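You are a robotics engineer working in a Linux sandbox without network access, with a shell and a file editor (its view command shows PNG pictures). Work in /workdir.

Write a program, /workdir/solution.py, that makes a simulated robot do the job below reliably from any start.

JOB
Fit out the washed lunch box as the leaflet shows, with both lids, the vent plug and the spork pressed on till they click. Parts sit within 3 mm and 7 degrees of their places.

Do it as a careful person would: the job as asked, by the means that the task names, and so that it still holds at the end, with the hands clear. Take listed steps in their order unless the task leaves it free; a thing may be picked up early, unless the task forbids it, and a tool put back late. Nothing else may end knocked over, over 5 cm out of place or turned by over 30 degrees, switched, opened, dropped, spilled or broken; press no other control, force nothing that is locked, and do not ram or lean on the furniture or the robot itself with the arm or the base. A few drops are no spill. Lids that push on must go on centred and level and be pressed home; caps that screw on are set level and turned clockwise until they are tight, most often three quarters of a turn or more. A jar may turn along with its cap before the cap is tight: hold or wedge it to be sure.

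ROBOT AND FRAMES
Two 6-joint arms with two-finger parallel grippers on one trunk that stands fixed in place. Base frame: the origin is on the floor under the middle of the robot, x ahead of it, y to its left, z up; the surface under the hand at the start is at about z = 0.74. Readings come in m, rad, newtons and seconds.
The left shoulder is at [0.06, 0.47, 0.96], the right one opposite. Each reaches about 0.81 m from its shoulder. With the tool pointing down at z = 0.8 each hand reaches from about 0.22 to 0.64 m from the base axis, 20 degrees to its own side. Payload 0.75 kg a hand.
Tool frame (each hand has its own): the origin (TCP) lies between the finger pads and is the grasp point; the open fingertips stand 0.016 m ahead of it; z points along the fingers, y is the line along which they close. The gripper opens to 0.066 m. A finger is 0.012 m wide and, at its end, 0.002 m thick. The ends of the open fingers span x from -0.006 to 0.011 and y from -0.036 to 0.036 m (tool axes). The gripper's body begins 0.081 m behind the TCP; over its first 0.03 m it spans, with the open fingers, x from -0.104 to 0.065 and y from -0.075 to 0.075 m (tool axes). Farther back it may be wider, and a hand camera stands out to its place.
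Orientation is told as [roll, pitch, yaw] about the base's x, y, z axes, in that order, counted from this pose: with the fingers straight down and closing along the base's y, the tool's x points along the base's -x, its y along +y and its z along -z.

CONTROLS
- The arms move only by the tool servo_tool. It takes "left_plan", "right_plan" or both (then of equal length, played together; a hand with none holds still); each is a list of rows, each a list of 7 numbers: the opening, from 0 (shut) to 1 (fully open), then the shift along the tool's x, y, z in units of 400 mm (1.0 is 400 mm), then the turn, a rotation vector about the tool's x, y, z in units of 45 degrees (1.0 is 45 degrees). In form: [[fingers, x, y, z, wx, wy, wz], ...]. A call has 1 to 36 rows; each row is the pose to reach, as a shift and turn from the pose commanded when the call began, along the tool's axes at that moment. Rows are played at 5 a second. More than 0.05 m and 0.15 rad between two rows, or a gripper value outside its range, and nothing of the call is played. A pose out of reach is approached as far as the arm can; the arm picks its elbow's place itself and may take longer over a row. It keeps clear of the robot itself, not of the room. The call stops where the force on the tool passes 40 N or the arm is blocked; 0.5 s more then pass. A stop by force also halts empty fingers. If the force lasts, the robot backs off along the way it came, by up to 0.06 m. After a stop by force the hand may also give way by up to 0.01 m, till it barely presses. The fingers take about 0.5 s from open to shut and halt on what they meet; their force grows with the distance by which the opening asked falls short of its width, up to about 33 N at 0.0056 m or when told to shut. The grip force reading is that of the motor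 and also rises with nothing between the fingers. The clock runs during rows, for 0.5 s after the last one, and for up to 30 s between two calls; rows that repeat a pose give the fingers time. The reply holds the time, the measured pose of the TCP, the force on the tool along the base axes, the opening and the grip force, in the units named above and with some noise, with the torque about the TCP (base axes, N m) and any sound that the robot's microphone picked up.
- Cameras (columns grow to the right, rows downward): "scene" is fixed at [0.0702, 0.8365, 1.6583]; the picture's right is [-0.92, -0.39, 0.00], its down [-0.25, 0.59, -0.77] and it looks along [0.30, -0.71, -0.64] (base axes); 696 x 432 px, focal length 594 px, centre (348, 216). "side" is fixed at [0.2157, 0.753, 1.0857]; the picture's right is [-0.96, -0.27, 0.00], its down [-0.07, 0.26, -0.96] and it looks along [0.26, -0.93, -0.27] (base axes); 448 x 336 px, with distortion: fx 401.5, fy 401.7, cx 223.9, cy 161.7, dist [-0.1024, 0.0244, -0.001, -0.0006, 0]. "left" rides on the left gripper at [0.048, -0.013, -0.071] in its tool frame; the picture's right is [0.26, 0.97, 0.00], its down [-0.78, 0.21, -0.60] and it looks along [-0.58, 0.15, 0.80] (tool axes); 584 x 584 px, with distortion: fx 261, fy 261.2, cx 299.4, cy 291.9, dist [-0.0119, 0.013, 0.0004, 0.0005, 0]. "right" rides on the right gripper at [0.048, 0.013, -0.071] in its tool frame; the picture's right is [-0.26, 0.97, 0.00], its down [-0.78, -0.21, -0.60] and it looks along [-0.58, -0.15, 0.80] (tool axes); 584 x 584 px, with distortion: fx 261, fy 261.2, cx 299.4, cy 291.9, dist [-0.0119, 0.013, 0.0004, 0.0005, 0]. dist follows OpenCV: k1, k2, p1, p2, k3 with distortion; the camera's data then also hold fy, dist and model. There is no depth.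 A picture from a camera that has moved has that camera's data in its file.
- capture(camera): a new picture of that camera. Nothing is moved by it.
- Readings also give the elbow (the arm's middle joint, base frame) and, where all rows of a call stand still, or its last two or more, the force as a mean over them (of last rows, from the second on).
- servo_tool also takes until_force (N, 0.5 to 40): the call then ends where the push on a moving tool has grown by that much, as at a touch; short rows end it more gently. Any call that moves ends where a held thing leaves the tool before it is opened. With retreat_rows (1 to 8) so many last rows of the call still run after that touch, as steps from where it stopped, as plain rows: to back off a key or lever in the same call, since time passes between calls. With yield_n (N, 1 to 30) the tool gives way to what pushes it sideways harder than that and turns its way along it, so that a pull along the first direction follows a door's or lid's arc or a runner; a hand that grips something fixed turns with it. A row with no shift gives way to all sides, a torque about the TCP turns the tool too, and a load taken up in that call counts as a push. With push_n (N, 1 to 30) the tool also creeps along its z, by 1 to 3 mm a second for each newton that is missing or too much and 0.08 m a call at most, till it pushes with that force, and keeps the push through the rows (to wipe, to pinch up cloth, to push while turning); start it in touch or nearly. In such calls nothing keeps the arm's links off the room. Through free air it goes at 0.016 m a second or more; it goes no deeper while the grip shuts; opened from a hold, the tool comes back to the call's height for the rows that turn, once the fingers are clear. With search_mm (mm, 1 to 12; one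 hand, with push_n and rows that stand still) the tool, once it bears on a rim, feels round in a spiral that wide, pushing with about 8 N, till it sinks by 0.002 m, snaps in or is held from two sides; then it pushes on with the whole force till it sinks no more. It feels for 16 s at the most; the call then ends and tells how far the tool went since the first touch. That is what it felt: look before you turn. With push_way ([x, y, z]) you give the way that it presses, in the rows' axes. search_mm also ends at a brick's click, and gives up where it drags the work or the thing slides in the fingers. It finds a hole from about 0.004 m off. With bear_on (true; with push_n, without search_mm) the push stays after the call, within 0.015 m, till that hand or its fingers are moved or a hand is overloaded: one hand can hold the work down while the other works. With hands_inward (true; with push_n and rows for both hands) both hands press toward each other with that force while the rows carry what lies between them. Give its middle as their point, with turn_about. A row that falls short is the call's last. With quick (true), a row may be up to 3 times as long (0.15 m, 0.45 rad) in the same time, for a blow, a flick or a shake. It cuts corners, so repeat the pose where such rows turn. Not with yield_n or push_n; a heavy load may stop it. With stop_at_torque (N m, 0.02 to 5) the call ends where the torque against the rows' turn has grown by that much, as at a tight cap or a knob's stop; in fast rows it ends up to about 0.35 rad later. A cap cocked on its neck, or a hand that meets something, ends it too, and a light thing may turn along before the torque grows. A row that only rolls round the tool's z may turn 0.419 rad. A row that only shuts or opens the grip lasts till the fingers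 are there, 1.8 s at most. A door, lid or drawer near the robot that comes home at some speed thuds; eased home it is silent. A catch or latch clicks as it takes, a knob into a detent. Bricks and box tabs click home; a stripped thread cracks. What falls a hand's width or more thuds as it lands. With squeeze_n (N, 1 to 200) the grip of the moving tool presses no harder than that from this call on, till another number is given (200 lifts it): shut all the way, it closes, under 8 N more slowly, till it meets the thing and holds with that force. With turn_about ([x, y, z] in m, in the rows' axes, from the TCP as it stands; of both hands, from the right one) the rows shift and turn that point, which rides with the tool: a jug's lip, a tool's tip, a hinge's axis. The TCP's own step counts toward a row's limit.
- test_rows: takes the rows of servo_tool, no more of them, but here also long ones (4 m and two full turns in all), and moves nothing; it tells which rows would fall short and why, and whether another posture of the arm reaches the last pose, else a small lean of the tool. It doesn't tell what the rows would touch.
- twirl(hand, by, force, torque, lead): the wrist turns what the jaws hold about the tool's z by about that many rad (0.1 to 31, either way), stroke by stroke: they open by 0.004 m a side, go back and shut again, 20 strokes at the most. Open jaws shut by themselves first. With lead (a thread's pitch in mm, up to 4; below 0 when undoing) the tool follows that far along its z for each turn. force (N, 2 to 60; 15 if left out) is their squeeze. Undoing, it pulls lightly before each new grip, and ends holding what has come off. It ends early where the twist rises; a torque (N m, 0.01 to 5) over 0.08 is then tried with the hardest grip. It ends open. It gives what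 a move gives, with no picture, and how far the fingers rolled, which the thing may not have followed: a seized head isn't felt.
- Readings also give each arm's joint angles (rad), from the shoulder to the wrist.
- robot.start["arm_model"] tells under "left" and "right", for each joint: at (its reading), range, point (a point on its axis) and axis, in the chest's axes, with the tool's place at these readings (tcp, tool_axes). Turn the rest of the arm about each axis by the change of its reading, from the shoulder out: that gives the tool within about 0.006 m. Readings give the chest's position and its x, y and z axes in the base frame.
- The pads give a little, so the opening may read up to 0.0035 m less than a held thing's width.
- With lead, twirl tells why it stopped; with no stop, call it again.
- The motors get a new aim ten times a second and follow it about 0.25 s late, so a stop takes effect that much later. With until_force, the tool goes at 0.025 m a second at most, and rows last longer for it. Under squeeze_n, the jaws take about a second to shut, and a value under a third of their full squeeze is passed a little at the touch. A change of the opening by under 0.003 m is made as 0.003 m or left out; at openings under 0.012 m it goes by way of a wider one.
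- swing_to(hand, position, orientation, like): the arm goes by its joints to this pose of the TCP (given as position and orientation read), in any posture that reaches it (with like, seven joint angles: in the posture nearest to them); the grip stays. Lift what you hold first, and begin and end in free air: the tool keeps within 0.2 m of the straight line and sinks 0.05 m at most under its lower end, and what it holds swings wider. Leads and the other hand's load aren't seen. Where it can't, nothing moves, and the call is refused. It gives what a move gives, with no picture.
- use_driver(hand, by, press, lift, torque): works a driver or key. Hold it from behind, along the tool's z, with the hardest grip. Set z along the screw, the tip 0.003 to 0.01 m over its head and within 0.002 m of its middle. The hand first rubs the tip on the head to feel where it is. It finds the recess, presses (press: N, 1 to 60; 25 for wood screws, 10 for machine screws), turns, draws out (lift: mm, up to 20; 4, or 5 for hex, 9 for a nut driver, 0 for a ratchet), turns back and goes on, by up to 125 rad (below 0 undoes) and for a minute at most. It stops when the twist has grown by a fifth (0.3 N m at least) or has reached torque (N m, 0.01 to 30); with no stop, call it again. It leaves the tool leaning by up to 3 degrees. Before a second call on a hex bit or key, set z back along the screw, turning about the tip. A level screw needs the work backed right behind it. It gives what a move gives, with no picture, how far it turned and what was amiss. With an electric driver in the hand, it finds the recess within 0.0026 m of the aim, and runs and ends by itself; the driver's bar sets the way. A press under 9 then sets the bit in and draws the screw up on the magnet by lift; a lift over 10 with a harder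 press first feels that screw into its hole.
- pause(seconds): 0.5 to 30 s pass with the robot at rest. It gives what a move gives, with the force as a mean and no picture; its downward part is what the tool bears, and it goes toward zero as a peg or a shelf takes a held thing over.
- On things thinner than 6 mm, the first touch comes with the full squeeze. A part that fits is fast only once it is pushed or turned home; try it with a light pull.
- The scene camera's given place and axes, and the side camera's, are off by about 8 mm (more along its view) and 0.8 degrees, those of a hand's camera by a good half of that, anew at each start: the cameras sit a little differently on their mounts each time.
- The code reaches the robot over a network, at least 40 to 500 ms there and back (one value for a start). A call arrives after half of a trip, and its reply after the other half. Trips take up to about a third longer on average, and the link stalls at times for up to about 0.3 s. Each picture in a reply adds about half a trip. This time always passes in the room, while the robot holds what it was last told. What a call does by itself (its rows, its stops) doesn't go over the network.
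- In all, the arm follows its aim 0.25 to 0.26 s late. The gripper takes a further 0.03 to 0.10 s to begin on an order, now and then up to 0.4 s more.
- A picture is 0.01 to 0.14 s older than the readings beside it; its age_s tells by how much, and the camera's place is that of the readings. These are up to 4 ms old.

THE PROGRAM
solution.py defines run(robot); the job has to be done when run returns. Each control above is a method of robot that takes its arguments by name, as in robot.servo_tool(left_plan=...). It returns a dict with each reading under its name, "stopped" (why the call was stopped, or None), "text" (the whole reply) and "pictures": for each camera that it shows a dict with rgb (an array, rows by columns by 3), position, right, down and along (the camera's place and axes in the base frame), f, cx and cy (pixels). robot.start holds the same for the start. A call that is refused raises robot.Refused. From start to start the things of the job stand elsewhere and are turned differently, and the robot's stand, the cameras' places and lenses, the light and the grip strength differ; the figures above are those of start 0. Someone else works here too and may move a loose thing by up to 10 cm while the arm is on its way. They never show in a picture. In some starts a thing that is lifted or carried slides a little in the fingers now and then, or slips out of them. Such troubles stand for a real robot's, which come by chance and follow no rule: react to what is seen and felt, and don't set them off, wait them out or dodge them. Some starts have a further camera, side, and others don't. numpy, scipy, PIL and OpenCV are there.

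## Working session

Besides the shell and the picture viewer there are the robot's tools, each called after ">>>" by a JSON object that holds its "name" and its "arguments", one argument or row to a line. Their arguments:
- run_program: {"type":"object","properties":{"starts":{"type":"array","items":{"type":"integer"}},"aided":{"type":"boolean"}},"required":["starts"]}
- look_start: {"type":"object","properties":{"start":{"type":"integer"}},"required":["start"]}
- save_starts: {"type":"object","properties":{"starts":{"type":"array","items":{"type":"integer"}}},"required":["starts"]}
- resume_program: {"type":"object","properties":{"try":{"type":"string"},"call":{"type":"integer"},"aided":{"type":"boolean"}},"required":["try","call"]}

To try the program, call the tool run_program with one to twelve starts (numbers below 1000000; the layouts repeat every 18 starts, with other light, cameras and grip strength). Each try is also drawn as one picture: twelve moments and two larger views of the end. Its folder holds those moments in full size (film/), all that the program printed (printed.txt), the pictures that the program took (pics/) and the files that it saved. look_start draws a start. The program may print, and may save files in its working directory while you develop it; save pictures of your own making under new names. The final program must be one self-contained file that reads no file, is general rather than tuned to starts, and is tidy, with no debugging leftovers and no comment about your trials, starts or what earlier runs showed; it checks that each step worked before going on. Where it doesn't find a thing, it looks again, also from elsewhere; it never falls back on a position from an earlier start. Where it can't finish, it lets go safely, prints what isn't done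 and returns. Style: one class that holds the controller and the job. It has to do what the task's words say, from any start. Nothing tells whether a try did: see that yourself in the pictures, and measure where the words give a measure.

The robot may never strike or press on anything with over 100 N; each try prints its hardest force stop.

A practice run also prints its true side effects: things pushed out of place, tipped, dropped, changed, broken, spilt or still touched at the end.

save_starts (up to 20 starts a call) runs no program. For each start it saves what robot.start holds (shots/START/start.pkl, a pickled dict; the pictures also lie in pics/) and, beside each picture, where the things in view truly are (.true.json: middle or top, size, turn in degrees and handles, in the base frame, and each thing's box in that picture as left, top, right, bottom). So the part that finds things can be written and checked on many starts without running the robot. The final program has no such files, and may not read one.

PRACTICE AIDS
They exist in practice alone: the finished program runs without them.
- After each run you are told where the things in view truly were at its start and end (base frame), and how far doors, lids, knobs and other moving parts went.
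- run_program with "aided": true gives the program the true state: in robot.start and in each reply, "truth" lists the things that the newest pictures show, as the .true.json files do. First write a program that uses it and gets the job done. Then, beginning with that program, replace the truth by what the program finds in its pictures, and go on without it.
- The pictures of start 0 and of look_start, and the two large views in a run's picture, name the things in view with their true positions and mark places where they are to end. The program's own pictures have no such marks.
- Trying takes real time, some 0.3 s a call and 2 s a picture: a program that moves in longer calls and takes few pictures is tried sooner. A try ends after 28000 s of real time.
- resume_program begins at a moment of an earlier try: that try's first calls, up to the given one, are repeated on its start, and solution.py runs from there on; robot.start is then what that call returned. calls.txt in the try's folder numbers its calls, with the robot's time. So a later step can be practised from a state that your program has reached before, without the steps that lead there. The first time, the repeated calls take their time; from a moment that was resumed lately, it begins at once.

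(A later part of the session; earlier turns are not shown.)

```bash
cd /workdir; ls; ls src tools runs; wc -l src/*; cat solution.py
```

```text
pics
runs
shots
solution.py
src
start0
tools
view
runs:
002_start5
003_start0
004_start15
005_start12
006_start11
006_start3
006_start4
007_start11
007_start3
007_start4
008_start0
009_start0
009_start10
009_start3
010_start4
011_start4
012_start15
013_start15
014_start15
015_start15
016_start15

src:
a_head.py
b2_const.py
b_shapes.py
c_core.py
d_survey.py
e_plan.py
f_hand.py

tools:
__pycache__
build.sh
bundle.py
c1.py
c2.py
col.py
dev.py
devjob.py
f1.py
f2.py
f3.py
job.py
lay.py
lay2.py
meas.py
mont.py
o1.py
o2.py
o3.py
o4.py
o5.py
o6.py
off.py
p1.py
plan.py
show.py
showh.py
showlog.py
slips.py
t1.py
t10.py
t11.py
t12.py
t13.py
t14.py
t15.py
t2.py
t3.py
t4.py
t5.py
t6.py
t7.py
t8.py
t9.py
vis.py
  214 src/a_head.py
   19 src/b2_const.py
   91 src/b_shapes.py
  461 src/c_core.py
  147 src/d_survey.py
  155 src/e_plan.py
  261 src/f_hand.py
 1348 total
import sys; sys.path.insert(0,'/workdir/tools')
from devjob import *
def body(J,T):
    J.where['spork']=T.true('spork');J.feet['spork']=.012
    for n in list(SEATS)[4:]:
        J.inspect(n);p=J.plan_fitting(n);print('=====',n,p.hand,p.cost,np.degrees(np.arcsin(p.grip[2,0])))
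        J.pick(n,p);J.insert(p.hand,n,p.turn);J.measure(J.look(p.hand),n);rel(T,n);mark(J,T,n)
    J.park(p.hand)
def run(robot):
    import io,contextlib
    with open('full.txt','w') as f, contextlib.redirect_stdout(f): devrun(robot,body,resume=('015',267))
```

```bash
cd /workdir; cat src/a_head.py src/b_shapes.py src/b2_const.py
```

```text
"""Fit out the lunch box as its leaflet shows.

Poses are 4 x 4 matrices in metres. The shapes of the things are given in millimetres, in frames
at the middle of their undersides. The hand cameras fit these shapes to the pictures; the same
fits tell how far the arms truly are from their readings.
"""
from types import SimpleNamespace

import cv2
import numpy as np
from numpy.linalg import inv, norm
from scipy.optimize import least_squares

MM = 0.001
DEG = np.pi / 180
TABLE = 0.74
HANDS = ("left", "right")

# ---------------------------------------------------------------- geometry


def turn(vector):
    """Rotation matrices of rotation vectors."""
    vector = np.asarray(vector, float)
    angle = norm(vector, axis=-1)[..., None, None]
    cross = np.cross(np.eye(3), vector[..., None, :])
    return (np.eye(3) + np.sinc(angle / np.pi) * cross
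            + 0.5 * np.sinc(angle / (2 * np.pi)) ** 2 * cross @ cross)


def turn_of(matrix):
    """Rotation vector of a rotation by less than half a turn."""
    axis = 0.5 * (matrix[[2, 0, 1], [1, 2, 0]] - matrix[[1, 2, 0], [2, 0, 1]])
    return axis / np.sinc(np.arctan2(norm(axis), 0.5 * (np.trace(matrix) - 1)) / np.pi)


def about(axis, angle):
    """Rotation about the x (0), y (1) or z (2) axis."""
    return turn(np.multiply.outer(angle, np.eye(3)[axis]))


def frame(rotation=np.eye(3), position=(0, 0, 0)):
    shape = np.broadcast_shapes(np.shape(rotation)[:-2], np.shape(position)[:-1])
    pose = np.zeros(shape + (4, 4))
    pose[..., :3, :3], pose[..., :3, 3], pose[..., 3, 3] = rotation, position, 1
    return pose


def level(x, y, z=TABLE, yaw=0.0):
    return frame(about(2, yaw), np.stack(np.broadcast_arrays(x, y, z), -1))


def nudge(step):
    """Pose of a shift and a rotation vector."""
    return frame(turn(step[3:]), step[:3])


def step_of(pose):
    return np.r_[pose[:3, 3], turn_of(pose[:3, :3])]


def raised(pose, height):
    return frame(position=(0, 0, height)) @ pose


def apply(pose, points):
    return points @ np.swapaxes(pose[..., :3, :3], -1, -2) + pose[..., None, :3, 3]


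def yaw_of(pose):
    return np.arctan2(pose[..., 1, 0], pose[..., 0, 0])


def lean_of(pose):
    return np.arccos(np.clip(pose[..., 2, 2], -1, 1))


def flatten(pose, z=None):
    return level(pose[0, 3], pose[1, 3], pose[2, 3] if z is None else z, yaw_of(pose))


def wrap(angle):
    return (angle + np.pi) % (2 * np.pi) - np.pi


def ramp(value, low, high):
    return np.clip((value - low) / (high - low), 0, 1)


# ---------------------------------------------------------------- arms

SHOULDER = {"left": np.array([0.06, 0.47, 0.96]), "right": np.array([0.06, -0.47, 0.96])}
UPPER_ARM, UPPER_BEND, FOREARM, WRIST_TO_TOOL = np.hypot(0.3, 0.06), np.arctan2(0.06, 0.3), 0.3, 0.1997
JOINT_LOW = np.array([-1.6, -1.1, 0.42, -1.7, 0.25, -2.75])
JOINT_HIGH = np.array([1.6, 1.16, 3.0, 1.7, 2.1, 2.75])
STIFFNESS = np.array([80.0, 390, 320, 45, 105, 50])
CORRECTION = np.array([4, 0.01, 0.01, 5, 6, 10]) / 1000
DOWN = np.diag([-1.0, 1, -1])
FULL_OPENING = 0.066
PAD = np.array([0.0034, 0, 0.016])      # middle of the fingertips in the tool frame


def tool_pose(hand, joints):
    """Waist, shoulder, elbow, forearm roll, wrist pitch and tool roll to the tool's pose."""
    q = np.moveaxis(joints, -1, 0)
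    waist = about(2, q[0])
    forearm = waist @ about(1, q[1] + q[2])
    tool = forearm @ about(2, q[3]) @ about(1, q[4]) @ about(2, q[5])
    upper = waist @ about(1, q[1] + UPPER_BEND)
    return frame(tool, SHOULDER[hand] + UPPER_ARM * upper[..., 2] + FOREARM * forearm[..., 2]
                 + WRIST_TO_TOOL * tool[..., 2])


def joints_of(hand, pose):
    """Inverse of tool_pose; out of reach the elbow comes out nearly straight."""
    x, y, z = np.moveaxis(pose[..., :3, 3] - WRIST_TO_TOOL * pose[..., :3, 2] - SHOULDER[hand], -1, 0)
    bend = (x * x + y * y + z * z - UPPER_ARM ** 2 - FOREARM ** 2) / (2 * UPPER_ARM * FOREARM)
    waist, elbow = np.arctan2(y, x), np.arccos(np.clip(bend, -1, 0.98))
    shoulder = (np.arctan2(np.hypot(x, y), z)
                - np.arctan2(FOREARM * np.sin(elbow), UPPER_ARM + FOREARM * np.cos(elbow)))
    wrist = about(1, -shoulder - elbow) @ about(2, -waist) @ pose[..., :3, :3]
    return np.stack([waist, shoulder - UPPER_BEND, elbow + UPPER_BEND,
                     np.arctan2(wrist[..., 1, 2], wrist[..., 0, 2]), lean_of(wrist),
                     np.arctan2(wrist[..., 2, 1], -wrist[..., 2, 0])], -1)


def jacobian(hand, joints, point):
    """Shift of a point of the tool, and its turn, by each joint."""
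    pose, moved = tool_pose(hand, joints), tool_pose(hand, joints + 1e-6 * np.eye(6))
    return np.array([np.r_[(each - pose)[:3] @ np.r_[point, 1], turn_of(each[:3, :3] @ pose[:3, :3].T)]
                     for each in moved]).T / 1e-6


def pointing(yaw, lean=0.0, toward=0.0):
    """Tool down and turned by yaw, with the fingertips then leant toward an azimuth."""
    return about(2, toward) @ about(1, -lean) @ about(2, yaw - toward) @ DOWN


def finger(opening, side, part):
    """Corners of a finger's tapered end, or of its root, in the tool frame."""
    sections = {"end": ((16, -1.6, 8.3, 0, 1.8), (-24, -15.4, 16.6, 3.6, 18.4)),
                "shank": ((-24, -15.4, 16.6, 1, 18.4), (-45, -21, 22, 1, 26)),
                "root": ((-33, 10, 19, 0, 21), (-40, 10, 25, 0, 23), (-47, -21, 28, 0, 26),
                         (-62, -21, 28, 0, 34))}[part]
    return np.array([(x * MM, side * (opening / 2 + y * MM), z * MM) for z, x0, x1, y0, y1 in sections
                     for x in (x0, x1) for y in (y0, y1)])


def grid(x, y, z):
    return np.stack(np.meshgrid(x, y, z), -1).reshape(-1, 3) * MM


GRIPPER_BODY = np.vstack([grid(np.linspace(-104, 65, 10), np.linspace(-75, 75, 9), -81),
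                          grid((45, 65), (-30, -10, 10, 30), -60), grid((-104, 65), (-75, 0, 75), (-111, -135))])


def gripper(opening):
    """Points on the gripper's underside, and how much room each needs."""
    corners = np.array([finger(opening, side, part) for side in (-1, 1) for part in ("end", "shank")])
    points = np.linspace(corners[:, :4], corners[:, 4:], 7)
    points = np.linspace(points[..., :2, :], points[..., 2:, :], 3).reshape(-1, 3)
    return np.vstack([points, GRIPPER_BODY]), np.r_[np.zeros(len(points)), np.full(len(GRIPPER_BODY), 0.008)]


# ---------------------------------------------------------------- shapes

# hue, its tolerance (degrees), and the saturations between which a pixel comes to count
COLOURS = {"teal": (180, 18, 0.1, 0.5), "pale teal": (176, 26, 0.09, 0.2),
           "green": (72, 16, 0.4, 0.6), "yellow": (44, 7.5, 0.55, 0.7),
           "blue": (215, 14, 0.25, 0.45), "red": (5, 9, 0.35, 0.55),
           "orange": (24, 9, 0.5, 0.66), "wood": (31, 9, 0.25, 0.4), "pink": (343, 12, 0.17, 0.32)}


def circle(radius, z, x=0, y=0):
    angle = np.linspace(0, 2 * np.pi, 40, endpoint=False)
    return np.c_[x + radius * np.cos(angle), y + radius * np.sin(angle), np.full(40, z)] * MM


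def rounded(half_x, half_y, radius, z, x=0, y=0):
    angle = (np.arange(4)[:, None] + np.linspace(0, 1, 5)).ravel() * np.pi / 2
    corner = np.repeat([(1, 1), (-1, 1), (-1, -1), (1, -1)], 5, 0) * (half_x - radius, half_y - radius)
    return np.c_[corner + radius * np.c_[np.cos(angle), np.sin(angle)] + (x, y), np.full(20, z)] * MM


def pillow(half_x, half_y, radius, low, high, x=0):
    """A block with all its edges rounded."""
    return np.vstack([rounded(half_x - radius * (1 - c), half_y - radius * (1 - c), radius * c, z, x)
                      for c, s in ((1, 0), (0.87, 0.5), (0.5, 0.87), (0.02, 1))
                      for z in (low + radius * (1 - s), high - radius * (1 - s))])


def block(x, y, z):
    """Corners of a block from its ranges."""
    return np.array([(a, b, c) for a in x for b in y for c in z], float) * MM


def lump(colour, *points):
    """A convex piece, seen by its outline."""
    return SimpleNamespace(colour=colour, points=np.vstack(points), hole=False)


def hole(colour, *points):
    """A convex piece or an opening, seen by the colour round it."""
    return SimpleNamespace(colour=colour, points=np.vstack(points), hole=True)


def shape(pieces, solids, symmetry, glass=()):
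    """Solids are blocks that hide and obstruct, glass only obstructs; symmetry is the least turn
    that changes nothing."""
    bounds = np.array([(solid.min(0), solid.max(0)) for solid in (*solids, *glass)])
    turns = frame(about(2, np.arange(0, 360, symmetry or 15) * DEG))
    return SimpleNamespace(pieces=pieces, solids=bounds, opaque=bounds[:len(solids)], symmetry=symmetry, turns=turns,
                           size=bounds[:, 1].max(0) - bounds[:, 0].min(0))


def divider(colour, half, *ribs):
    plate = block((-half, half), (-1.5, 1.5), (0, 36))
    tab = np.vstack([block((-17, 17), (-1.5, 1.5), (36,)), block((-13, 13), (-1.5, 1.5), (48,))])
    return shape([lump(colour, piece) for piece in (plate, tab, *ribs)], [plate, tab, *ribs],
                 360 if ribs else 180)


SHAPES = {
    "box": shape(
        [lump("teal", rounded(93, 59, 9.8, 60), rounded(93, 59, 9.5, 4.8)),
         hole("teal", circle(23.2, 11.8, 49, -29), circle(23.2, 4, 49, -29))],
        [block((-93, 93), y, (0, 60)) for y in ((-59, -56.5), (56.5, 59))]
        + [block(x, (-59, 59), (0, 60)) for x in ((-93, -90.5), (90.5, 93))]
        + [block((2, 14), y, (0, 45)) for y in ((-57, -50), (50, 57))] + [block((84, 91), (-6, 6), (0, 45))], 360),
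    "pot": shape([lump("white", circle(19, 40)), hole("white", circle(16, 40))],
                 [block((-19, 19), (-19, 19), (0, 40))], 0),
    "pot lid": shape([lump("red", circle(22.5, 0), circle(22.5, 12))],
                     [block((-21, 21), (-21, 21), (0, 12))], 0),
    "long divider": divider("green", 55.5, block((-4.5, 4.5), (-7.5, -1.5), (0, 36))),
    "short divider": divider("yellow", 39.5),
    "ice pack": shape([lump("blue", pillow(21, 47, 4, 0, 22))], [block((-21, 21), (-47, 47), (0, 22))], 180),
    "lid": shape(
        [lump("teal", rounded(36, 6.9, 3.5, 11.5), pillow(36, 6.9, 3.7, 26, 34)),
         lump("teal", circle(10, 10, 0, 36), circle(10, 18.4, 0, 36))]
        + [lump("teal", block((x - 4.9, x + 4.9), (-36 + 7.6 * side, -36 + 10 * side), (10, 16.2)))
           for x in (-48, 8) for side in (-1, 1)]
        + [lump("teal", block((71.2 * side, 74 * side), (-43, -29), (10, 16))) for side in (-1, 1)]
        + [lump("pale teal", block((-80, 80), (51.1 * side, 55.6 * side), (5.8,))) for side in (-1, 1)]
        + [lump("pale teal", block((85.1 * side, 89.6 * side), (-46, 46), (5.8,))) for side in (-1, 1)],
        [block((-36, 36), (-7, 7), (10, 34)), block((-7, 7), (29, 43), (10, 18))], 360,
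        glass=[block((-95, 95), (-61, 61), (6, 10))]),
    "plug": shape([lump("pink", circle(10, 8.7), circle(10, 20)), lump("pink", circle(3.5, 0), circle(5.5, 2), circle(5.5, 9))],
                  [block((-10, 10), (-10, 10), (9, 20))], 0),
    "spork": shape(
        [lump("orange", pillow(48.3, 6.4, 3.1, 4.8, 11.5, -21.7)),
         lump("orange", *(block((x,), (-y, y), z) for x, y, z in (
             (24.3, 6.5, (0, 7.3)), (38, 14.6, (1,)), (51, 15.9, (3.5,)), (70, 12.2, (2.5,)))))],
        [block((-70, 25), (-6.4, 6.4), (5, 11)), block((25, 70), (-16, 16), (0, 6))], 360),
    "rack": shape([lump("wood", block((-62, 62), (-45, 45), (0, 10)))],
                  [block((-62, 62), (-45, 45), (0, 10))], 180),
}
VEILED_BOX = [lump("tint", SHAPES["box"].pieces[0].points)]


def pinches(*spots):
    """Tool poses that pinch a thing at (x, y, z), closing across a yaw, with every lean."""
    leans = np.arange(-45, 46, 5) * DEG
    return np.concatenate([frame(pointing(yaw * DEG, leans, yaw * DEG), np.array(spot) * MM)
                           for *spot, yaw in spots]) @ frame(position=(0, 0, 0.003) - PAD)


def handling(width, gap, release, *spots):
    """How wide a thing is at its grips, and how much wider the fingers open to take it and to let it go."""
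    return SimpleNamespace(width=width * MM, gap=gap * MM, release=release * MM, grips=pinches(*spots))


HANDLING = {
    "box": handling(2.5, 16, 9, *((x, y, 44, yaw) for x in (-40, -16, 34) for y in (-57.8, 57.8) for yaw in (0, 180)),
                    *((x, y, 44, yaw) for x, y in ((-91.8, 0), (91.8, 26)) for yaw in (-90, 90))),
    "pot": handling(38, 16, 8, (0, 0, 26, 0)),
    "pot lid": handling(45, 14, 8, (0, 0, 5.5, 0)),
    "long divider": handling(9, 16, 8, (0, -3, 27, 0), (0, -3, 27, 180)),
    "short divider": handling(3, 16, 9, (0, 0, 35, 0)),
    "ice pack": handling(42, 14, 5, (0, 0, 12, 90)),
    "lid": handling(14, 16, 10, (0, 0, 18, 0), (0, 0, 18, 180)),
    "plug": handling(20, 16, 8, (0, 0, 14, 0)),
    "spork": handling(13, 14, 8, (-14, 0, 6.5, 0), (-14, 0, 6.5, 180)),
}


def seat(host, x, y, z, yaw, stops, within, skew=0, drop=0, clicks=False):
    """A part's place in its host; the heights above it at which it is lined up, and under which it
    has entered. A part as long as its gap passes the rim skewed. One for whose grip there is no room
    is let go in its guides, and drops."""
    return SimpleNamespace(host=host, pose=level(x * MM, y * MM, z * MM, yaw * DEG), stops=np.array(stops) * MM,
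                           within=within * MM, skew=skew * DEG, drop=drop * MM, clicks=clicks)


# in the leaflet's order
SEATS = {
    "pot": seat("box", 49, -29, 4, 0, (66, 16), 4),
    "pot lid": seat("pot", 0, 0, 32, 0, (35, 16), 4, clicks=True),
    "long divider": seat("box", 8, 0, 4, 90, (64, 51), 14, skew=16),
    "short divider": seat("box", 50, 0, 4, 0, (64, 52), 22, skew=20, drop=13),
    "ice pack": seat("box", -43, 0, 4, 0, (66, 18), 4),
    "lid": seat("box", 0, 0, 54, 0, (45, 14), 4, clicks=True),
    "plug": seat("lid", 0, 36, 9, 0, (30, 16), 5, clicks=True),
    "spork": seat("lid", 0, -36, 10, 0, (30, 15), 5, clicks=True),
}
SMALL_PARTS = ("pot", "pot lid", "ice pack", "plug")
ROW_UNITS = np.array([0.4] * 3 + [np.pi / 4] * 3)
MOUNT_SPREAD = np.array([3 * MM, 3 * MM, 7 * MM, 0.4 * DEG, 0.4 * DEG, 0.4 * DEG])
MOUNT_FLOOR = np.array([0.3 * MM, 0.3 * MM, 0.4 * MM, 0.12 * DEG, 0.12 * DEG, 0.12 * DEG])
ERROR_SPREAD = np.r_[np.array([1.2, 0.4, 0.4, 4, 2.5, 0.8]) * DEG, 6 * MM, 6 * MM, 4 * MM, MOUNT_SPREAD]
SIGHTING_FLOOR = np.array([0.4 * MM, 0.4 * MM, 0.4 * MM, 0.15 * DEG, 0.15 * DEG, 0.15 * DEG])
STANDING = np.array([10 * MM, 10 * MM, 0.7 * MM, 0.3 * DEG, 0.3 * DEG, 10 * DEG])
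LOOSE = np.array([20 * MM, 20 * MM, 20 * MM, 5 * DEG, 5 * DEG, 10 * DEG])

FEET = {"long divider": (0.01,), "short divider": (0.01,), "spork": (0.012, 0)}
WORKSPACE = np.array([(0.2, -0.62), (0.74, 0.48)])
SAFE_HEIGHT = 0.9
LEAFLET_SLOPE = 0.4
PARKED = {hand: frame(pointing(0), (0.36, SHOULDER[hand][1], 1.02)) for hand in HANDS}
LIFT = 0.03
ROOM = {"rack": 0.012, "lid": 0.012, "long divider": 0.012, "short divider": 0.012}
IN_HAND = np.array([0.4 * MM, 0.3 * MM, 0.3 * MM, 0.3 * DEG, 0.3 * DEG, 0.3 * DEG])
SEATED = np.array([1.5 * MM, 1.5 * MM, 0.5 * MM, 0.2 * DEG, 0.2 * DEG, 2 * DEG])
SLIPPED = np.array([1.2 * MM, 0.6 * MM, 0.8 * MM, 0.6 * DEG, 1.2 * DEG, 0.7 * DEG])
ROW6 = np.array([MM] * 3 + [DEG] * 3)  #dev
```

```bash
cd /workdir; cat src/c_core.py
```

```text
class LunchBoxJob:
    def __init__(self, robot):
        self.robot = robot
        self.reading = robot.start
        self.arms = {hand: self.new_arm(hand) for hand in HANDS}
        self.where = {}             # last known poses of the loose things
        self.feet = {}              # how high above the table they rest
        self.fitted = {}            # poses of the fitted parts in the box
        self.sightings = []         # poses of the box in the hand cameras, for the calibration
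        self.epoch = 0              # counts the times the box may have been shifted
        self.snaps = 0              # clicks heard so far
        self.leaflet = self.table_edge = None

    def note(self, *words):  #dev
        print(f"[{len(self.robot.calls)}]", *(np.round(w / (ROW6 if len(w) == 6 else MM), 1) if isinstance(w, np.ndarray) else round(w, 2) if isinstance(w, float) else w for w in words))  #dev

    def new_arm(self, hand):
        """Errors are 6 joint offsets, a shift of the shoulder and 6 of the camera's mount."""
        pose = self.read_pose(hand)
        return SimpleNamespace(
            aim=joints_of(hand, pose), goal=pose, opening=self.reading[hand + "_width"], held=None, grip=None,
            mount=inv(pose) @ self.picture_pose(self.robot.start["pictures"][hand]),
            cast=np.ones(3, np.float32), errors=np.zeros(15), mount_seen=np.zeros(6), mount_weight=np.diag(1 / MOUNT_SPREAD))

    # ------------------------------------------------------------ readings and true poses

    def read_pose(self, hand):
        roll, pitch, yaw = self.reading[hand + "_orientation"]
        return frame(about(2, yaw) @ about(1, pitch) @ about(0, roll) @ DOWN, self.reading[hand + "_position"])

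    @staticmethod
    def picture_pose(picture):
        u, _, v = np.linalg.svd(np.stack([picture["right"], picture["down"], picture["along"]], 1))
        return frame(u @ v, picture["position"])

    def true_pose(self, hand, joints, errors=None):
        errors = self.arms[hand].errors if errors is None else errors
        return frame(position=errors[6:9]) @ tool_pose(hand, joints + errors[:6])

    def joints_for(self, hand, pose):
        """The joint readings at which the tool truly has this pose."""
        errors = self.arms[hand].errors
        return joints_of(hand, frame(position=-errors[6:9]) @ pose) - errors[:6]

    def joints(self, hand):
        return joints_of(hand, self.read_pose(hand))

    def tool(self, hand):
        return self.true_pose(hand, self.joints(hand))

    def camera(self, view):
        arm = self.arms[view.hand]
        return self.true_pose(view.hand, view.joints) @ arm.mount @ nudge(arm.errors[9:])

    def slack(self, hand, pose):
        """How far the joints stay from their limits; negative out of reach."""
        joints = self.joints_for(hand, pose)
        return np.minimum(joints - JOINT_LOW, JOINT_HIGH - joints).min(-1)

    # ------------------------------------------------------------ motion

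    def play(self, hand, path, opening=None, **options):
        """Command a list of joint positions; tells whether it ran to its end."""
        arm = self.arms[hand]
        arm.opening = arm.opening if opening is None else opening
        for first in range(0, len(path), 36):
            batch = np.array(path[first:first + 36])
            rows = [[min(arm.opening / FULL_OPENING, 1.0), *(step_of(step) / ROW_UNITS).tolist()]
                    for step in inv(tool_pose(hand, arm.aim)) @ tool_pose(hand, batch)]
            self.reading = self.robot.servo_tool(**{hand + "_plan": rows}, **options)
            self.snaps += self.reading["text"].count("snap")
            if "heard" in self.reading["text"]: self.note(self.reading["text"][self.reading["text"].index("heard"):])  #dev
            arm.aim = batch[-1]
            if self.reading["stopped"]:
                self.note("STOPPED", self.reading["stopped"])  #dev
                arm.aim, arm.goal = self.joints(hand), self.tool(hand)
                if arm.held and "left the tool" in self.reading["stopped"]:
                    raise RuntimeError(f"the {arm.held} slipped out of the fingers")
                return False
        return True

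    def follow(self, hand, waypoints, stride=0.04, **options):
        """Go through joint positions in rows that are short enough, and come to rest."""
        path = [self.arms[hand].aim]
        for waypoint in waypoints:
            line = tool_pose(hand, np.linspace(path[-1], waypoint, 9))
            steps = np.array([step_of(step) for step in inv(line[:-1]) @ line[1:]])
            rows = 8 * max(norm(steps[:, :3], axis=1).max() / stride, norm(steps[:, 3:], axis=1).max() / 0.135)
            path += list(np.linspace(path[-1], waypoint, int(rows) + 2)[1:])
        return self.play(hand, path[1:] + path[-1:], **options)

    @staticmethod
    def lag(hand, joints, direction):
        """How far the joints trail their aims when they move this way; most where they lift the arm."""
        lever = norm(tool_pose(hand, joints)[:2, 3] - SHOULDER[hand][:2])
        return (np.array([0, 0.003 + 0.033 * lever, 0.008, 0, 0.002, 0])
                - np.sign(direction) * np.array([0.002, 0.005 + 0.021 * lever, 0.005, 0.002, 0.002, 0.002]))

    def move(self, hand, *goals):
        """Go by the joints through free air."""
        arm, waypoints = self.arms[hand], []
        last = self.joints(hand)
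        lag = np.clip(last - arm.aim, self.lag(hand, last, 1), self.lag(hand, last, -1))
        for goal in goals:
            joints = self.joints_for(hand, goal)
            lag = lag + ramp(abs(joints - last), 0.002, 0.008) * (self.lag(hand, joints, joints - last) - lag)
            waypoints.append(joints - lag)
            last = joints
        arm.goal = goals[-1]
        return self.follow(hand, waypoints)

    def rise(self, hand, height, steer=0):
        """Go straight up or down from where the tool is, taking up the joints' play first."""
        arm, now, tool = self.arms[hand], self.joints(hand), self.tool(hand)
        heights = np.linspace(0, height, 2 + int(abs(height) / 0.012))
        path = self.joints_for(hand, np.array([raised(tool, each) for each in heights]))
        way = np.sign(path[-1] - path[0]) * (abs(path[-1] - path[0]) > 0.002)
        play = way * np.maximum(way * (now - self.lag(hand, now, way) - arm.aim) - 0.002, 0)
        return self.follow(hand, arm.aim + steer + play + path[int(abs(play).max() < 0.005):] - path[0])

    def relax(self, hand):
        """Stop pushing, and stay."""
        arm, now = self.arms[hand], self.joints(hand)
        arm.goal = self.tool(hand)
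        self.follow(hand, [now - self.lag(hand, now, 0)])

    def working_point(self, hand):
        """The middle of the held thing's underside, or else of the fingertips, in the tool frame."""
        arm = self.arms[hand]
        return inv(arm.grip)[:3, 3] if arm.held else PAD

    def miss(self, hand):
        """Shift of the working point and turn that would bring the tool to its goal, in base axes."""
        goal, tool = self.arms[hand].goal, self.tool(hand)
        return np.r_[(goal - tool)[:3] @ np.r_[self.working_point(hand), 1], turn_of(goal[:3, :3] @ tool[:3, :3].T)]

    def steering(self, hand):
        """The step of the waist and the wrist, which have little play, that brings the tool over its goal."""
        weights = 1 / np.array([0.2 * MM, 0.2 * MM, np.inf, 0.8 * DEG, 0.8 * DEG, 0.2 * DEG])
        slopes = weights[:, None] * jacobian(hand, self.joints(hand), self.working_point(hand))
        miss = self.miss(hand)
        step = np.linalg.solve(slopes.T @ slopes + np.diag(CORRECTION ** -2), slopes.T @ (weights * miss))
        return np.clip(step, -0.025, 0.025) * (0.6 + 0.4 * ramp(norm(miss[:2]), 1.5 * MM, 4 * MM))

    def lower(self, hand, goal, tolerance, stride=0.015):
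        """Come down onto a goal from straight above, steering on the way; false if the tool is held up."""
        arm, resting, behind = self.arms[hand], False, 0.0
        arm.goal, free = goal, min(self.reading[hand + "_wrist_force"][2], 3)
        for _ in range(40):
            miss = self.miss(hand)
            height, off = -miss[2], max(norm(miss[:2]), 0.1 * abs(miss[5])) / tolerance
            if height > 0.002 and off < 1.3 + height / 0.006:
                step = min(stride, max(height - 0.006, 0.003), height - 0.0005)
                if not self.rise(hand, -step, self.steering(hand)):
                    return False
                short, force = step - height - self.miss(hand)[2], self.reading[hand + "_wrist_force"][2]
                resting, behind = False, max(0.0, 0.8 * behind + short)
                self.note("    down", self.miss(hand), self.reading[hand + "_wrist_force"])  #dev
                if behind > 0.008 or (behind > 0.0025 and force > free + 4):
                    return False
                free = force if behind < 0.001 else free
            elif off > 1:
                now, step = self.joints(hand), self.steering(hand)
                step[1:3] = 0 if resting else (now - self.lag(hand, now, 0) - arm.aim)[1:3]
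                self.follow(hand, [arm.aim + step])
                resting, tolerance = True, 1.08 * tolerance
            else:
                break
        self.note("  lowered", _, self.miss(hand))  #dev
        return True

    def approach(self, hand, goal, tolerance, stride=0.015):
        """Get over a goal through free air, and come down onto it."""
        self.arms[hand].goal = goal
        miss = self.miss(hand)
        if norm(miss[:2]) > 0.005 or norm(miss[3:]) > 2.5 * DEG or miss[2] > 0.003:
            self.move(hand, self.within_reach(hand, raised(goal, max(0.01, -miss[2]))))
        return self.lower(hand, goal, tolerance, stride)

    def set_opening(self, hand, opening, **options):
        self.play(hand, [self.arms[hand].aim] * 2, opening, **options)
        return self.reading[hand + "_width"]

    # ------------------------------------------------------------ pictures

    def look(self, hand):
        """A white-balanced picture of the hand's camera, with the fingers masked."""
        picture = self.robot.capture(camera=hand)["pictures"][hand]
        return self.view_of(hand, picture, self.reading[hand + "_width"])

    def view_of(self, hand, picture, opening):
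        image = picture["rgb"].astype(np.float32)
        grey = image[::4, ::4].reshape(-1, 3)
        grey = grey[(np.ptp(grey, axis=1) < 0.25 * grey.max(1)) & (grey.min(1) > 40) & (grey.max(1) < 230)]
        if len(grey) > 2500:
            self.arms[hand].cast = np.median(grey / grey.mean(1, keepdims=True), 0)
        image = cv2.GaussianBlur(image / self.arms[hand].cast, (0, 0), 0.7)
        view = SimpleNamespace(
            hand=hand, image=image, hsv=cv2.cvtColor(image, cv2.COLOR_RGB2HSV), maps={}, opening=opening,
            joints=joints_of(hand, self.picture_pose(picture) @ inv(self.arms[hand].mount)),
            focal=np.array([picture["f"], picture.get("fy", picture["f"])]),
            centre=np.array([picture["cx"], picture["cy"]]) - 0.5, distortion=picture.get("dist", np.zeros(5)))
        self.mask_fingers(view)
        return view

    def mask_fingers(self, view):
        arm = self.arms[view.hand]
        seen_from = inv(arm.mount @ nudge(arm.errors[9:]))
        fingers = [apply(seen_from, finger(view.opening, side, part))
                   for side in (-1, 1) for part in ("end", "shank", "root")]
        view.fingers = cv2.dilate(self.paint(view, fingers), np.ones((7, 7), np.uint8))

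    @staticmethod
    def project(view, points):
        """Pixels of points in the camera's frame."""
        x, y = np.moveaxis(points[..., :2] / np.maximum(points[..., 2:], 0.004), -1, 0)
        k1, k2, p1, p2, k3 = view.distortion
        square = np.minimum(x * x + y * y, 3)
        radial = 1 + square * (k1 + square * (k2 + square * k3))
        return view.centre + view.focal * np.stack([x * radial + 2 * p1 * x * y + p2 * (square + 2 * x * x),
                                                    y * radial + 2 * p2 * x * y + p1 * (square + 2 * y * y)], -1)

    def ground(self, view, pixels, height):
        """Where the rays of these pixels meet a level plane."""
        camera = self.camera(view)
        rays = np.c_[(pixels - view.centre) / view.focal, np.ones(len(pixels))]
        for _ in range(2):
            rays[:, :2] += (pixels - self.project(view, rays)) / view.focal
        rays = rays @ camera[:3, :3].T
        return camera[:3, 3] + rays * ((height - camera[2, 3]) / np.minimum(rays[:, 2:], -0.05))

    def paint(self, view, lumps):
        """Mask of convex point sets in the camera's frame."""
        mask = np.zeros(view.image.shape[:2], np.uint8)
        for points in lumps:
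            corners = np.round(8 * self.project(view, points)).astype(np.int32)
            cv2.fillConvexPoly(mask, cv2.convexHull(corners), 1, shift=3)
        return mask

    @staticmethod
    def sample(image, pixels):
        pixels = pixels.astype(np.float32).reshape(len(pixels), -1, 2)
        return cv2.remap(image, pixels, None, cv2.INTER_LINEAR, borderMode=cv2.BORDER_REPLICATE)

    @staticmethod
    def colour_map(view, colour, lenient=False):
        """How well each pixel has this colour, from 0 to 1; lenient takes in shaded and blurred pixels."""
        if (colour, lenient) not in view.maps:
            hue, saturation, value = cv2.split(view.hsv)
            if colour == "white":
                around = cv2.morphologyEx(value, cv2.MORPH_OPEN, np.ones((13, 13), np.uint8))
                match = ramp(saturation, 0.33, 0.23) * (1 if lenient else ramp(value / (around + 5), 1.1, 1.4))
            else:
                middle, tolerance, pale, full = COLOURS[colour]
                more, less = (12, 0.7) if lenient else (0, 1)
                match = (ramp(abs((hue - middle + 180) % 360 - 180) - more, 1.3 * tolerance, 0.7 * tolerance)
                         * ramp(saturation, less * pale, less * full) * ramp(saturation * value, 4, 9))
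            view.maps[colour, lenient] = match.astype(np.float32)
        return view.maps[colour, lenient]

    # ------------------------------------------------------------ fitting shapes to pictures

    def outline(self, view, points, seen_from):
        """Points every few pixels along a convex piece's outline, their pixels and outward normals."""
        local = apply(seen_from, points)
        hull = cv2.convexHull(np.float32(1000 * local[:, :2] / np.maximum(local[:, 2:], 0.004)), returnPoints=False)
        corners = points[np.r_[hull[:, 0], hull[0]]]
        length = norm(np.diff(np.clip(self.project(view, apply(seen_from, corners)), -600, 1200), axis=0), axis=1)
        marks = np.r_[0, np.cumsum(length)]
        along = np.arange(1.5, marks[-1], 3.0)
        index = np.searchsorted(marks, along) - 1
        edge = corners[index + 1] - corners[index]
        spots = corners[index] + edge * ((along - marks[index]) / length[index])[:, None]
        pixels = self.project(view, apply(seen_from, spots))
        tangent = self.project(view, apply(seen_from, spots + 0.01 * edge)) - pixels
        normals = tangent[:, ::-1] * (1, -1) / (norm(tangent, axis=1, keepdims=True) + 1e-12)
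        inside = ((pixels > 5) & (pixels < np.array(view.image.shape[1::-1]) - 6)).all(1)
        inside &= apply(seen_from, spots)[:, 2] > 0.01
        return spots[inside], pixels[inside], normals[inside]

    def scene(self):
        """Poses of all things, the held ones too."""
        held = {arm.held: self.tool(hand) @ inv(arm.grip) for hand, arm in self.arms.items() if arm.held}
        things = {**self.where, **held}
        return {**things, **{name: things["box"] @ pose for name, pose in self.fitted.items()}}

    @staticmethod
    def hidden(eye, points, scene):
        """Which points lie behind a solid; a solid does not hide its own surface."""
        behind = np.zeros(len(points), bool)
        for name, pose in scene.items():
            low, high = SHAPES[name].opaque[:, None, 0] - MM, SHAPES[name].opaque[:, None, 1] + MM
            start, ends = apply(inv(pose), eye[None]), apply(inv(pose), points)
            near, far = (low - start) / (ends - start + 1e-12), (high - start) / (ends - start + 1e-12)
            enters, leaves = np.minimum(near, far).max(-1), np.maximum(near, far).min(-1)
            behind |= ((enters < leaves) & (leaves > 0) & (leaves < 1)).any(0)
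        return behind

    def find_edges(self, view, pixels, normals, colour, reach):
        """How far along each normal the colour ends, to a fraction of a pixel; nan where it does not."""
        steps = np.arange(-reach - 3, reach + 3.1, 0.5)
        line = pixels[:, None] + normals[:, None] * steps[:, None]
        profile, offsets, rows = self.sample(view.image, line), steps[6:-6], np.arange(len(pixels))
        closeness = np.exp(-0.5 * (offsets / reach) ** 2)

        def drop(values):
            return values[:, 4:-8] - values[:, 8:-4]

        if colour in COLOURS:
            match = sum(self.sample(self.colour_map(view, colour, lenient), line) for lenient in (False, True))
            score, least = (match[:, 1:-11] + match[:, 3:-9] - match[:, 9:-3] - match[:, 11:-1]) / 2, 0.35
            best = np.argmax(score * closeness, 1)
            contrast = profile[rows, best + 1] - profile[rows, best + 11]
            slope = drop(np.einsum("nkc,nc->nk", profile, contrast - contrast.mean(1, keepdims=True)))
        else:
            shade = profile.mean(-1) + 15
            slope, least = -drop(shade) / shade[:, 6:-6], 0.06
            if colour == "white":
                slope = np.max([-slope, 0.6 * slope, -drop(self.sample(view.hsv[..., 1].copy(), line))], 0)
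            elif colour == "tint":
                slope, least = drop(profile @ (-1, 0.5, 0.5) / shade), 0.012
            score, best = slope, np.argmax(slope * closeness, 1)
        peak = np.argmax(np.where(abs(offsets - offsets[best, None]) < 1.6, slope, -np.inf), 1)
        peak = np.clip(peak, 1, len(offsets) - 2)
        before, top, after = (slope[rows, peak + k] for k in (-1, 0, 1))
        offset = offsets[peak] + 0.5 * np.clip(0.5 * (before - after) / np.minimum(before - 2 * top + after, -1e-9), -1, 1)
        return np.where(score[rows, best] > least, offset, np.nan)

    def match(self, view, pieces, pose, reach, scene):
        """Visible outline points of the pieces, the edges found for them, their normals and pieces."""
        camera = self.camera(view)
        seen_from, found = inv(camera) @ pose, [np.zeros((0, 8))]
        lumps = [apply(seen_from, piece.points) for piece in pieces if not piece.hole]
        body = self.paint(view, lumps).astype(np.float32)
        for number, piece in enumerate(pieces):
            spots, pixels, normals = self.outline(view, piece.points, seen_from)
            if not piece.colour or not len(spots):
                continue
            clear = ~self.hidden(camera[:3, 3], apply(pose, spots), scene)
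            if piece.colour != "dark":
                clear &= self.sample(view.fingers, pixels)[:, 0] == 0
            if not piece.hole:
                clear &= self.sample(body, pixels + 2.5 * normals)[:, 0] < 0.5
            spots, pixels, normals = spots[clear], pixels[clear], normals[clear] * (-1 if piece.hole else 1)
            if len(spots):
                edges = pixels + normals * self.find_edges(view, pixels, normals, piece.colour, reach)[:, None]
                found.append(np.c_[spots, edges, normals, np.full(len(spots), number)])
        return np.split(np.vstack(found), [3, 5, 7], axis=1)

    def fit_pieces(self, view, pieces, pose, spread, scene, pivot=None, reaches=(8, 4, 2.5, 2.5)):
        """Refine a pose on the picture's edges. Spread is how far it may be off along and about
        the pivot's axes. Support is the share of the visible outline that agrees with the result."""
        pivot = pose if pivot is None else pivot
        seen_from, inner, step = inv(self.camera(view)) @ pivot, inv(pivot) @ pose, np.zeros(6)
        for reach in reaches:
            spots, edges, normals, numbers = self.match(view, pieces, pivot @ nudge(step) @ inner, reach, scene)
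            for _ in range(4):
                trials = np.array([seen_from @ nudge(step + d) @ inner for d in 1e-6 * np.eye(7, 6, -1)])
                misses = ((self.project(view, apply(trials, spots)) - edges) * normals).sum(-1)
                miss, slopes = np.nan_to_num(misses[0], nan=99), np.nan_to_num(misses[1:] - misses[0]) / 1e-6
                weight = 1 / (1 + (miss / max(0.7, reach / 3)) ** 2) ** 2
                weight /= 0.25 * max(1, weight.sum() / 60)
                information = slopes * weight @ slopes.T + np.diag(spread ** -2)
                step = step - np.linalg.solve(information, slopes @ (weight * miss) + step / spread ** 2)
        agrees = abs(miss) < 1.1
        return SimpleNamespace(pose=pivot @ nudge(step) @ inner, step=step, information=information,
                               doubt=np.sqrt(np.diag(inv(information))), count=int(agrees.sum()),
                               support=agrees.sum() / (len(miss) + 2), agrees=agrees, numbers=numbers[:, 0],
                               edges=edges)

    def fit(self, view, name, pose, spread=None, **options):
        scene = {**self.scene(), name: pose}
        return self.fit_pieces(view, SHAPES[name].pieces, pose, STANDING if spread is None else spread,
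                               scene, **options)

    def slide_over(self, view, name, pose, radius):
        """Shift a thing's silhouette over the picture; returns the best score and pose."""
        seen_from, pieces = inv(self.camera(view)) @ pose, SHAPES[name].pieces
        colour = pieces[0].colour
        lumps = [apply(seen_from, piece.points) for piece in pieces if not piece.hole and piece.colour == colour]
        body = self.paint(view, lumps)
        x, y, width, height = cv2.boundingRect(cv2.dilate(body, np.ones((9, 9), np.uint8)))
        if body.sum() < 30:
            return 0, pose
        holes = [apply(seen_from, piece.points) for piece in pieces if piece.hole]
        body = (body & ~self.paint(view, holes))[y:y + height, x:x + width]
        template = (1.7 * body - 0.7 * cv2.dilate(body, np.ones((7, 7), np.uint8))).astype(np.float32)
        middle = apply(seen_from, pieces[0].points.mean(0, keepdims=True))
        pad = int(np.clip(radius * view.focal[0] / max(middle[0, 2], 0.03), 3, 80))
        evidence = np.pad((2 * ramp(self.colour_map(view, colour), 0.1, 0.6) - 1) * (1 - view.fingers), pad)
        scores = cv2.matchTemplate(evidence[y:y + height + 2 * pad, x:x + width + 2 * pad], template, cv2.TM_CCORR)
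        _, score, _, corner = cv2.minMaxLoc(scores)
        pixel = self.project(view, middle)
        start, end = self.ground(view, np.vstack([pixel, pixel + np.array(corner) - pad]),
                                 pose[2, 3] + pieces[0].points[:, 2].mean())
        return score / abs(template).sum(), frame(position=end - start) @ pose

    def search(self, view, name, pose, radius, yaws=(0,), spread=None):
        """Fit a thing that may be off by this radius and by these turns."""
        guesses = [self.slide_over(view, name, pose @ frame(about(2, yaw)), radius) for yaw in yaws]
        best = self.slide_over(view, name, max(guesses, key=lambda guess: guess[0])[1], radius / 3)[1]
        return max((self.fit(view, name, guess, spread) for guess in (pose, best)), key=lambda fit: fit.count)

    # ------------------------------------------------------------ calibration

    def calibrate_camera(self, views):
        """Tell where the camera sits on its mount from the outlines of the open fingers."""
        arm, opening = self.arms[views[0].hand], views[0].opening
        view = SimpleNamespace(**{**vars(views[0]), "image": np.mean([view.image for view in views], 0)})
        ends = [lump("dark", finger(opening, side, "end")) for side in (-1, 1)]
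        shanks = [lump(None, finger(opening, side, "shank")) for side in (-1, 1)]
        seen_from, camera = inv(arm.mount), self.camera(view)
        spots, _, normals = map(np.vstack, zip(*(self.outline(view, end.points, seen_from) for end in ends)))
        spots, normals = spots[spots[:, 2] > -0.018][::2], normals[spots[:, 2] > -0.018][::2]
        shifts = np.mgrid[-8:9, -8:9, -18:19:2].reshape(3, -1).T * MM
        pixels, shade = self.project(view, apply(seen_from, spots) - shifts[:, None]), view.image.mean(-1)
        contrast = self.sample(shade, pixels + 2.5 * normals) - self.sample(shade, pixels - 2.5 * normals)
        tool = camera @ frame(position=-shifts[np.clip(contrast, -20, 20).mean(1).argmax()]) @ seen_from
        fit = self.fit_pieces(view, ends + shanks, tool, MOUNT_SPREAD, {}, pivot=camera, reaches=(4, 3, 2.5))
        if fit.support > 0.55:
            arm.mount_weight = np.linalg.cholesky(inv(inv(fit.information) + np.diag(MOUNT_FLOOR ** 2))).T
            arm.mount_seen = arm.errors[9:] = step_of(seen_from @ inv(fit.pose) @ camera)
        for view in views:
            self.mask_fingers(view)

    def note_box(self, view, fit):
        """Keep a good sighting of the box on the table for the calibration."""
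        if fit.support > 0.6 and fit.count > 80:
            self.sightings.append(SimpleNamespace(
                hand=view.hand, joints=view.joints, box=inv(self.camera(view)) @ fit.pose, epoch=self.epoch,
                doubt=np.hypot(2 * fit.doubt, SIGHTING_FLOOR)))

    def calibrate(self):
        """Find the arms' errors: in every sighting the box stands level on the table, and from one
        sighting to the next it stays where it is, unless somebody has moved it."""
        seen = self.sightings
        if not seen:
            return
        joints, boxes, doubt = (np.array([getattr(s, key) for s in seen]) for key in ("joints", "box", "doubt"))
        linked = np.diff([s.epoch for s in seen]) == 0
        link_doubt = np.hypot(doubt[1:], doubt[:-1])[:, [0, 1, 5]]

        def misses(scaled):
            poses, priors = np.zeros_like(boxes), []
            for hand, errors in zip(HANDS, scaled.reshape(2, -1) * ERROR_SPREAD):
                arm, own = self.arms[hand], np.array([s.hand == hand for s in seen])
                poses[own] = self.true_pose(hand, joints[own], errors) @ arm.mount @ nudge(errors[9:]) @ boxes[own]
                priors += [errors[:9] / ERROR_SPREAD[:9], arm.mount_weight @ (errors[9:] - arm.mount_seen)]
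            unlevel = np.c_[poses[:, 2, 3] - TABLE, poses[:, 2, 1], poses[:, 2, 0]] / doubt[:, 2:5]
            moves = inv(poses[:-1]) @ poses[1:]
            moved = np.c_[moves[:, :2, 3], np.sin(2 * yaw_of(moves)) / 2] / link_doubt
            data = np.vstack([unlevel, moved[linked]])
            size = norm(data, axis=1, keepdims=True) / softness + 1e-9
            return np.concatenate([(data * np.sqrt(np.log1p(size ** 2)) / size).ravel()] + priors)

        scaled = np.concatenate([self.arms[hand].errors / ERROR_SPREAD for hand in HANDS])
        for softness in (10, 2):
            scaled = least_squares(misses, scaled, max_nfev=12).x
        for hand, errors in zip(HANDS, scaled.reshape(2, -1) * ERROR_SPREAD):
            self.arms[hand].errors = errors
```

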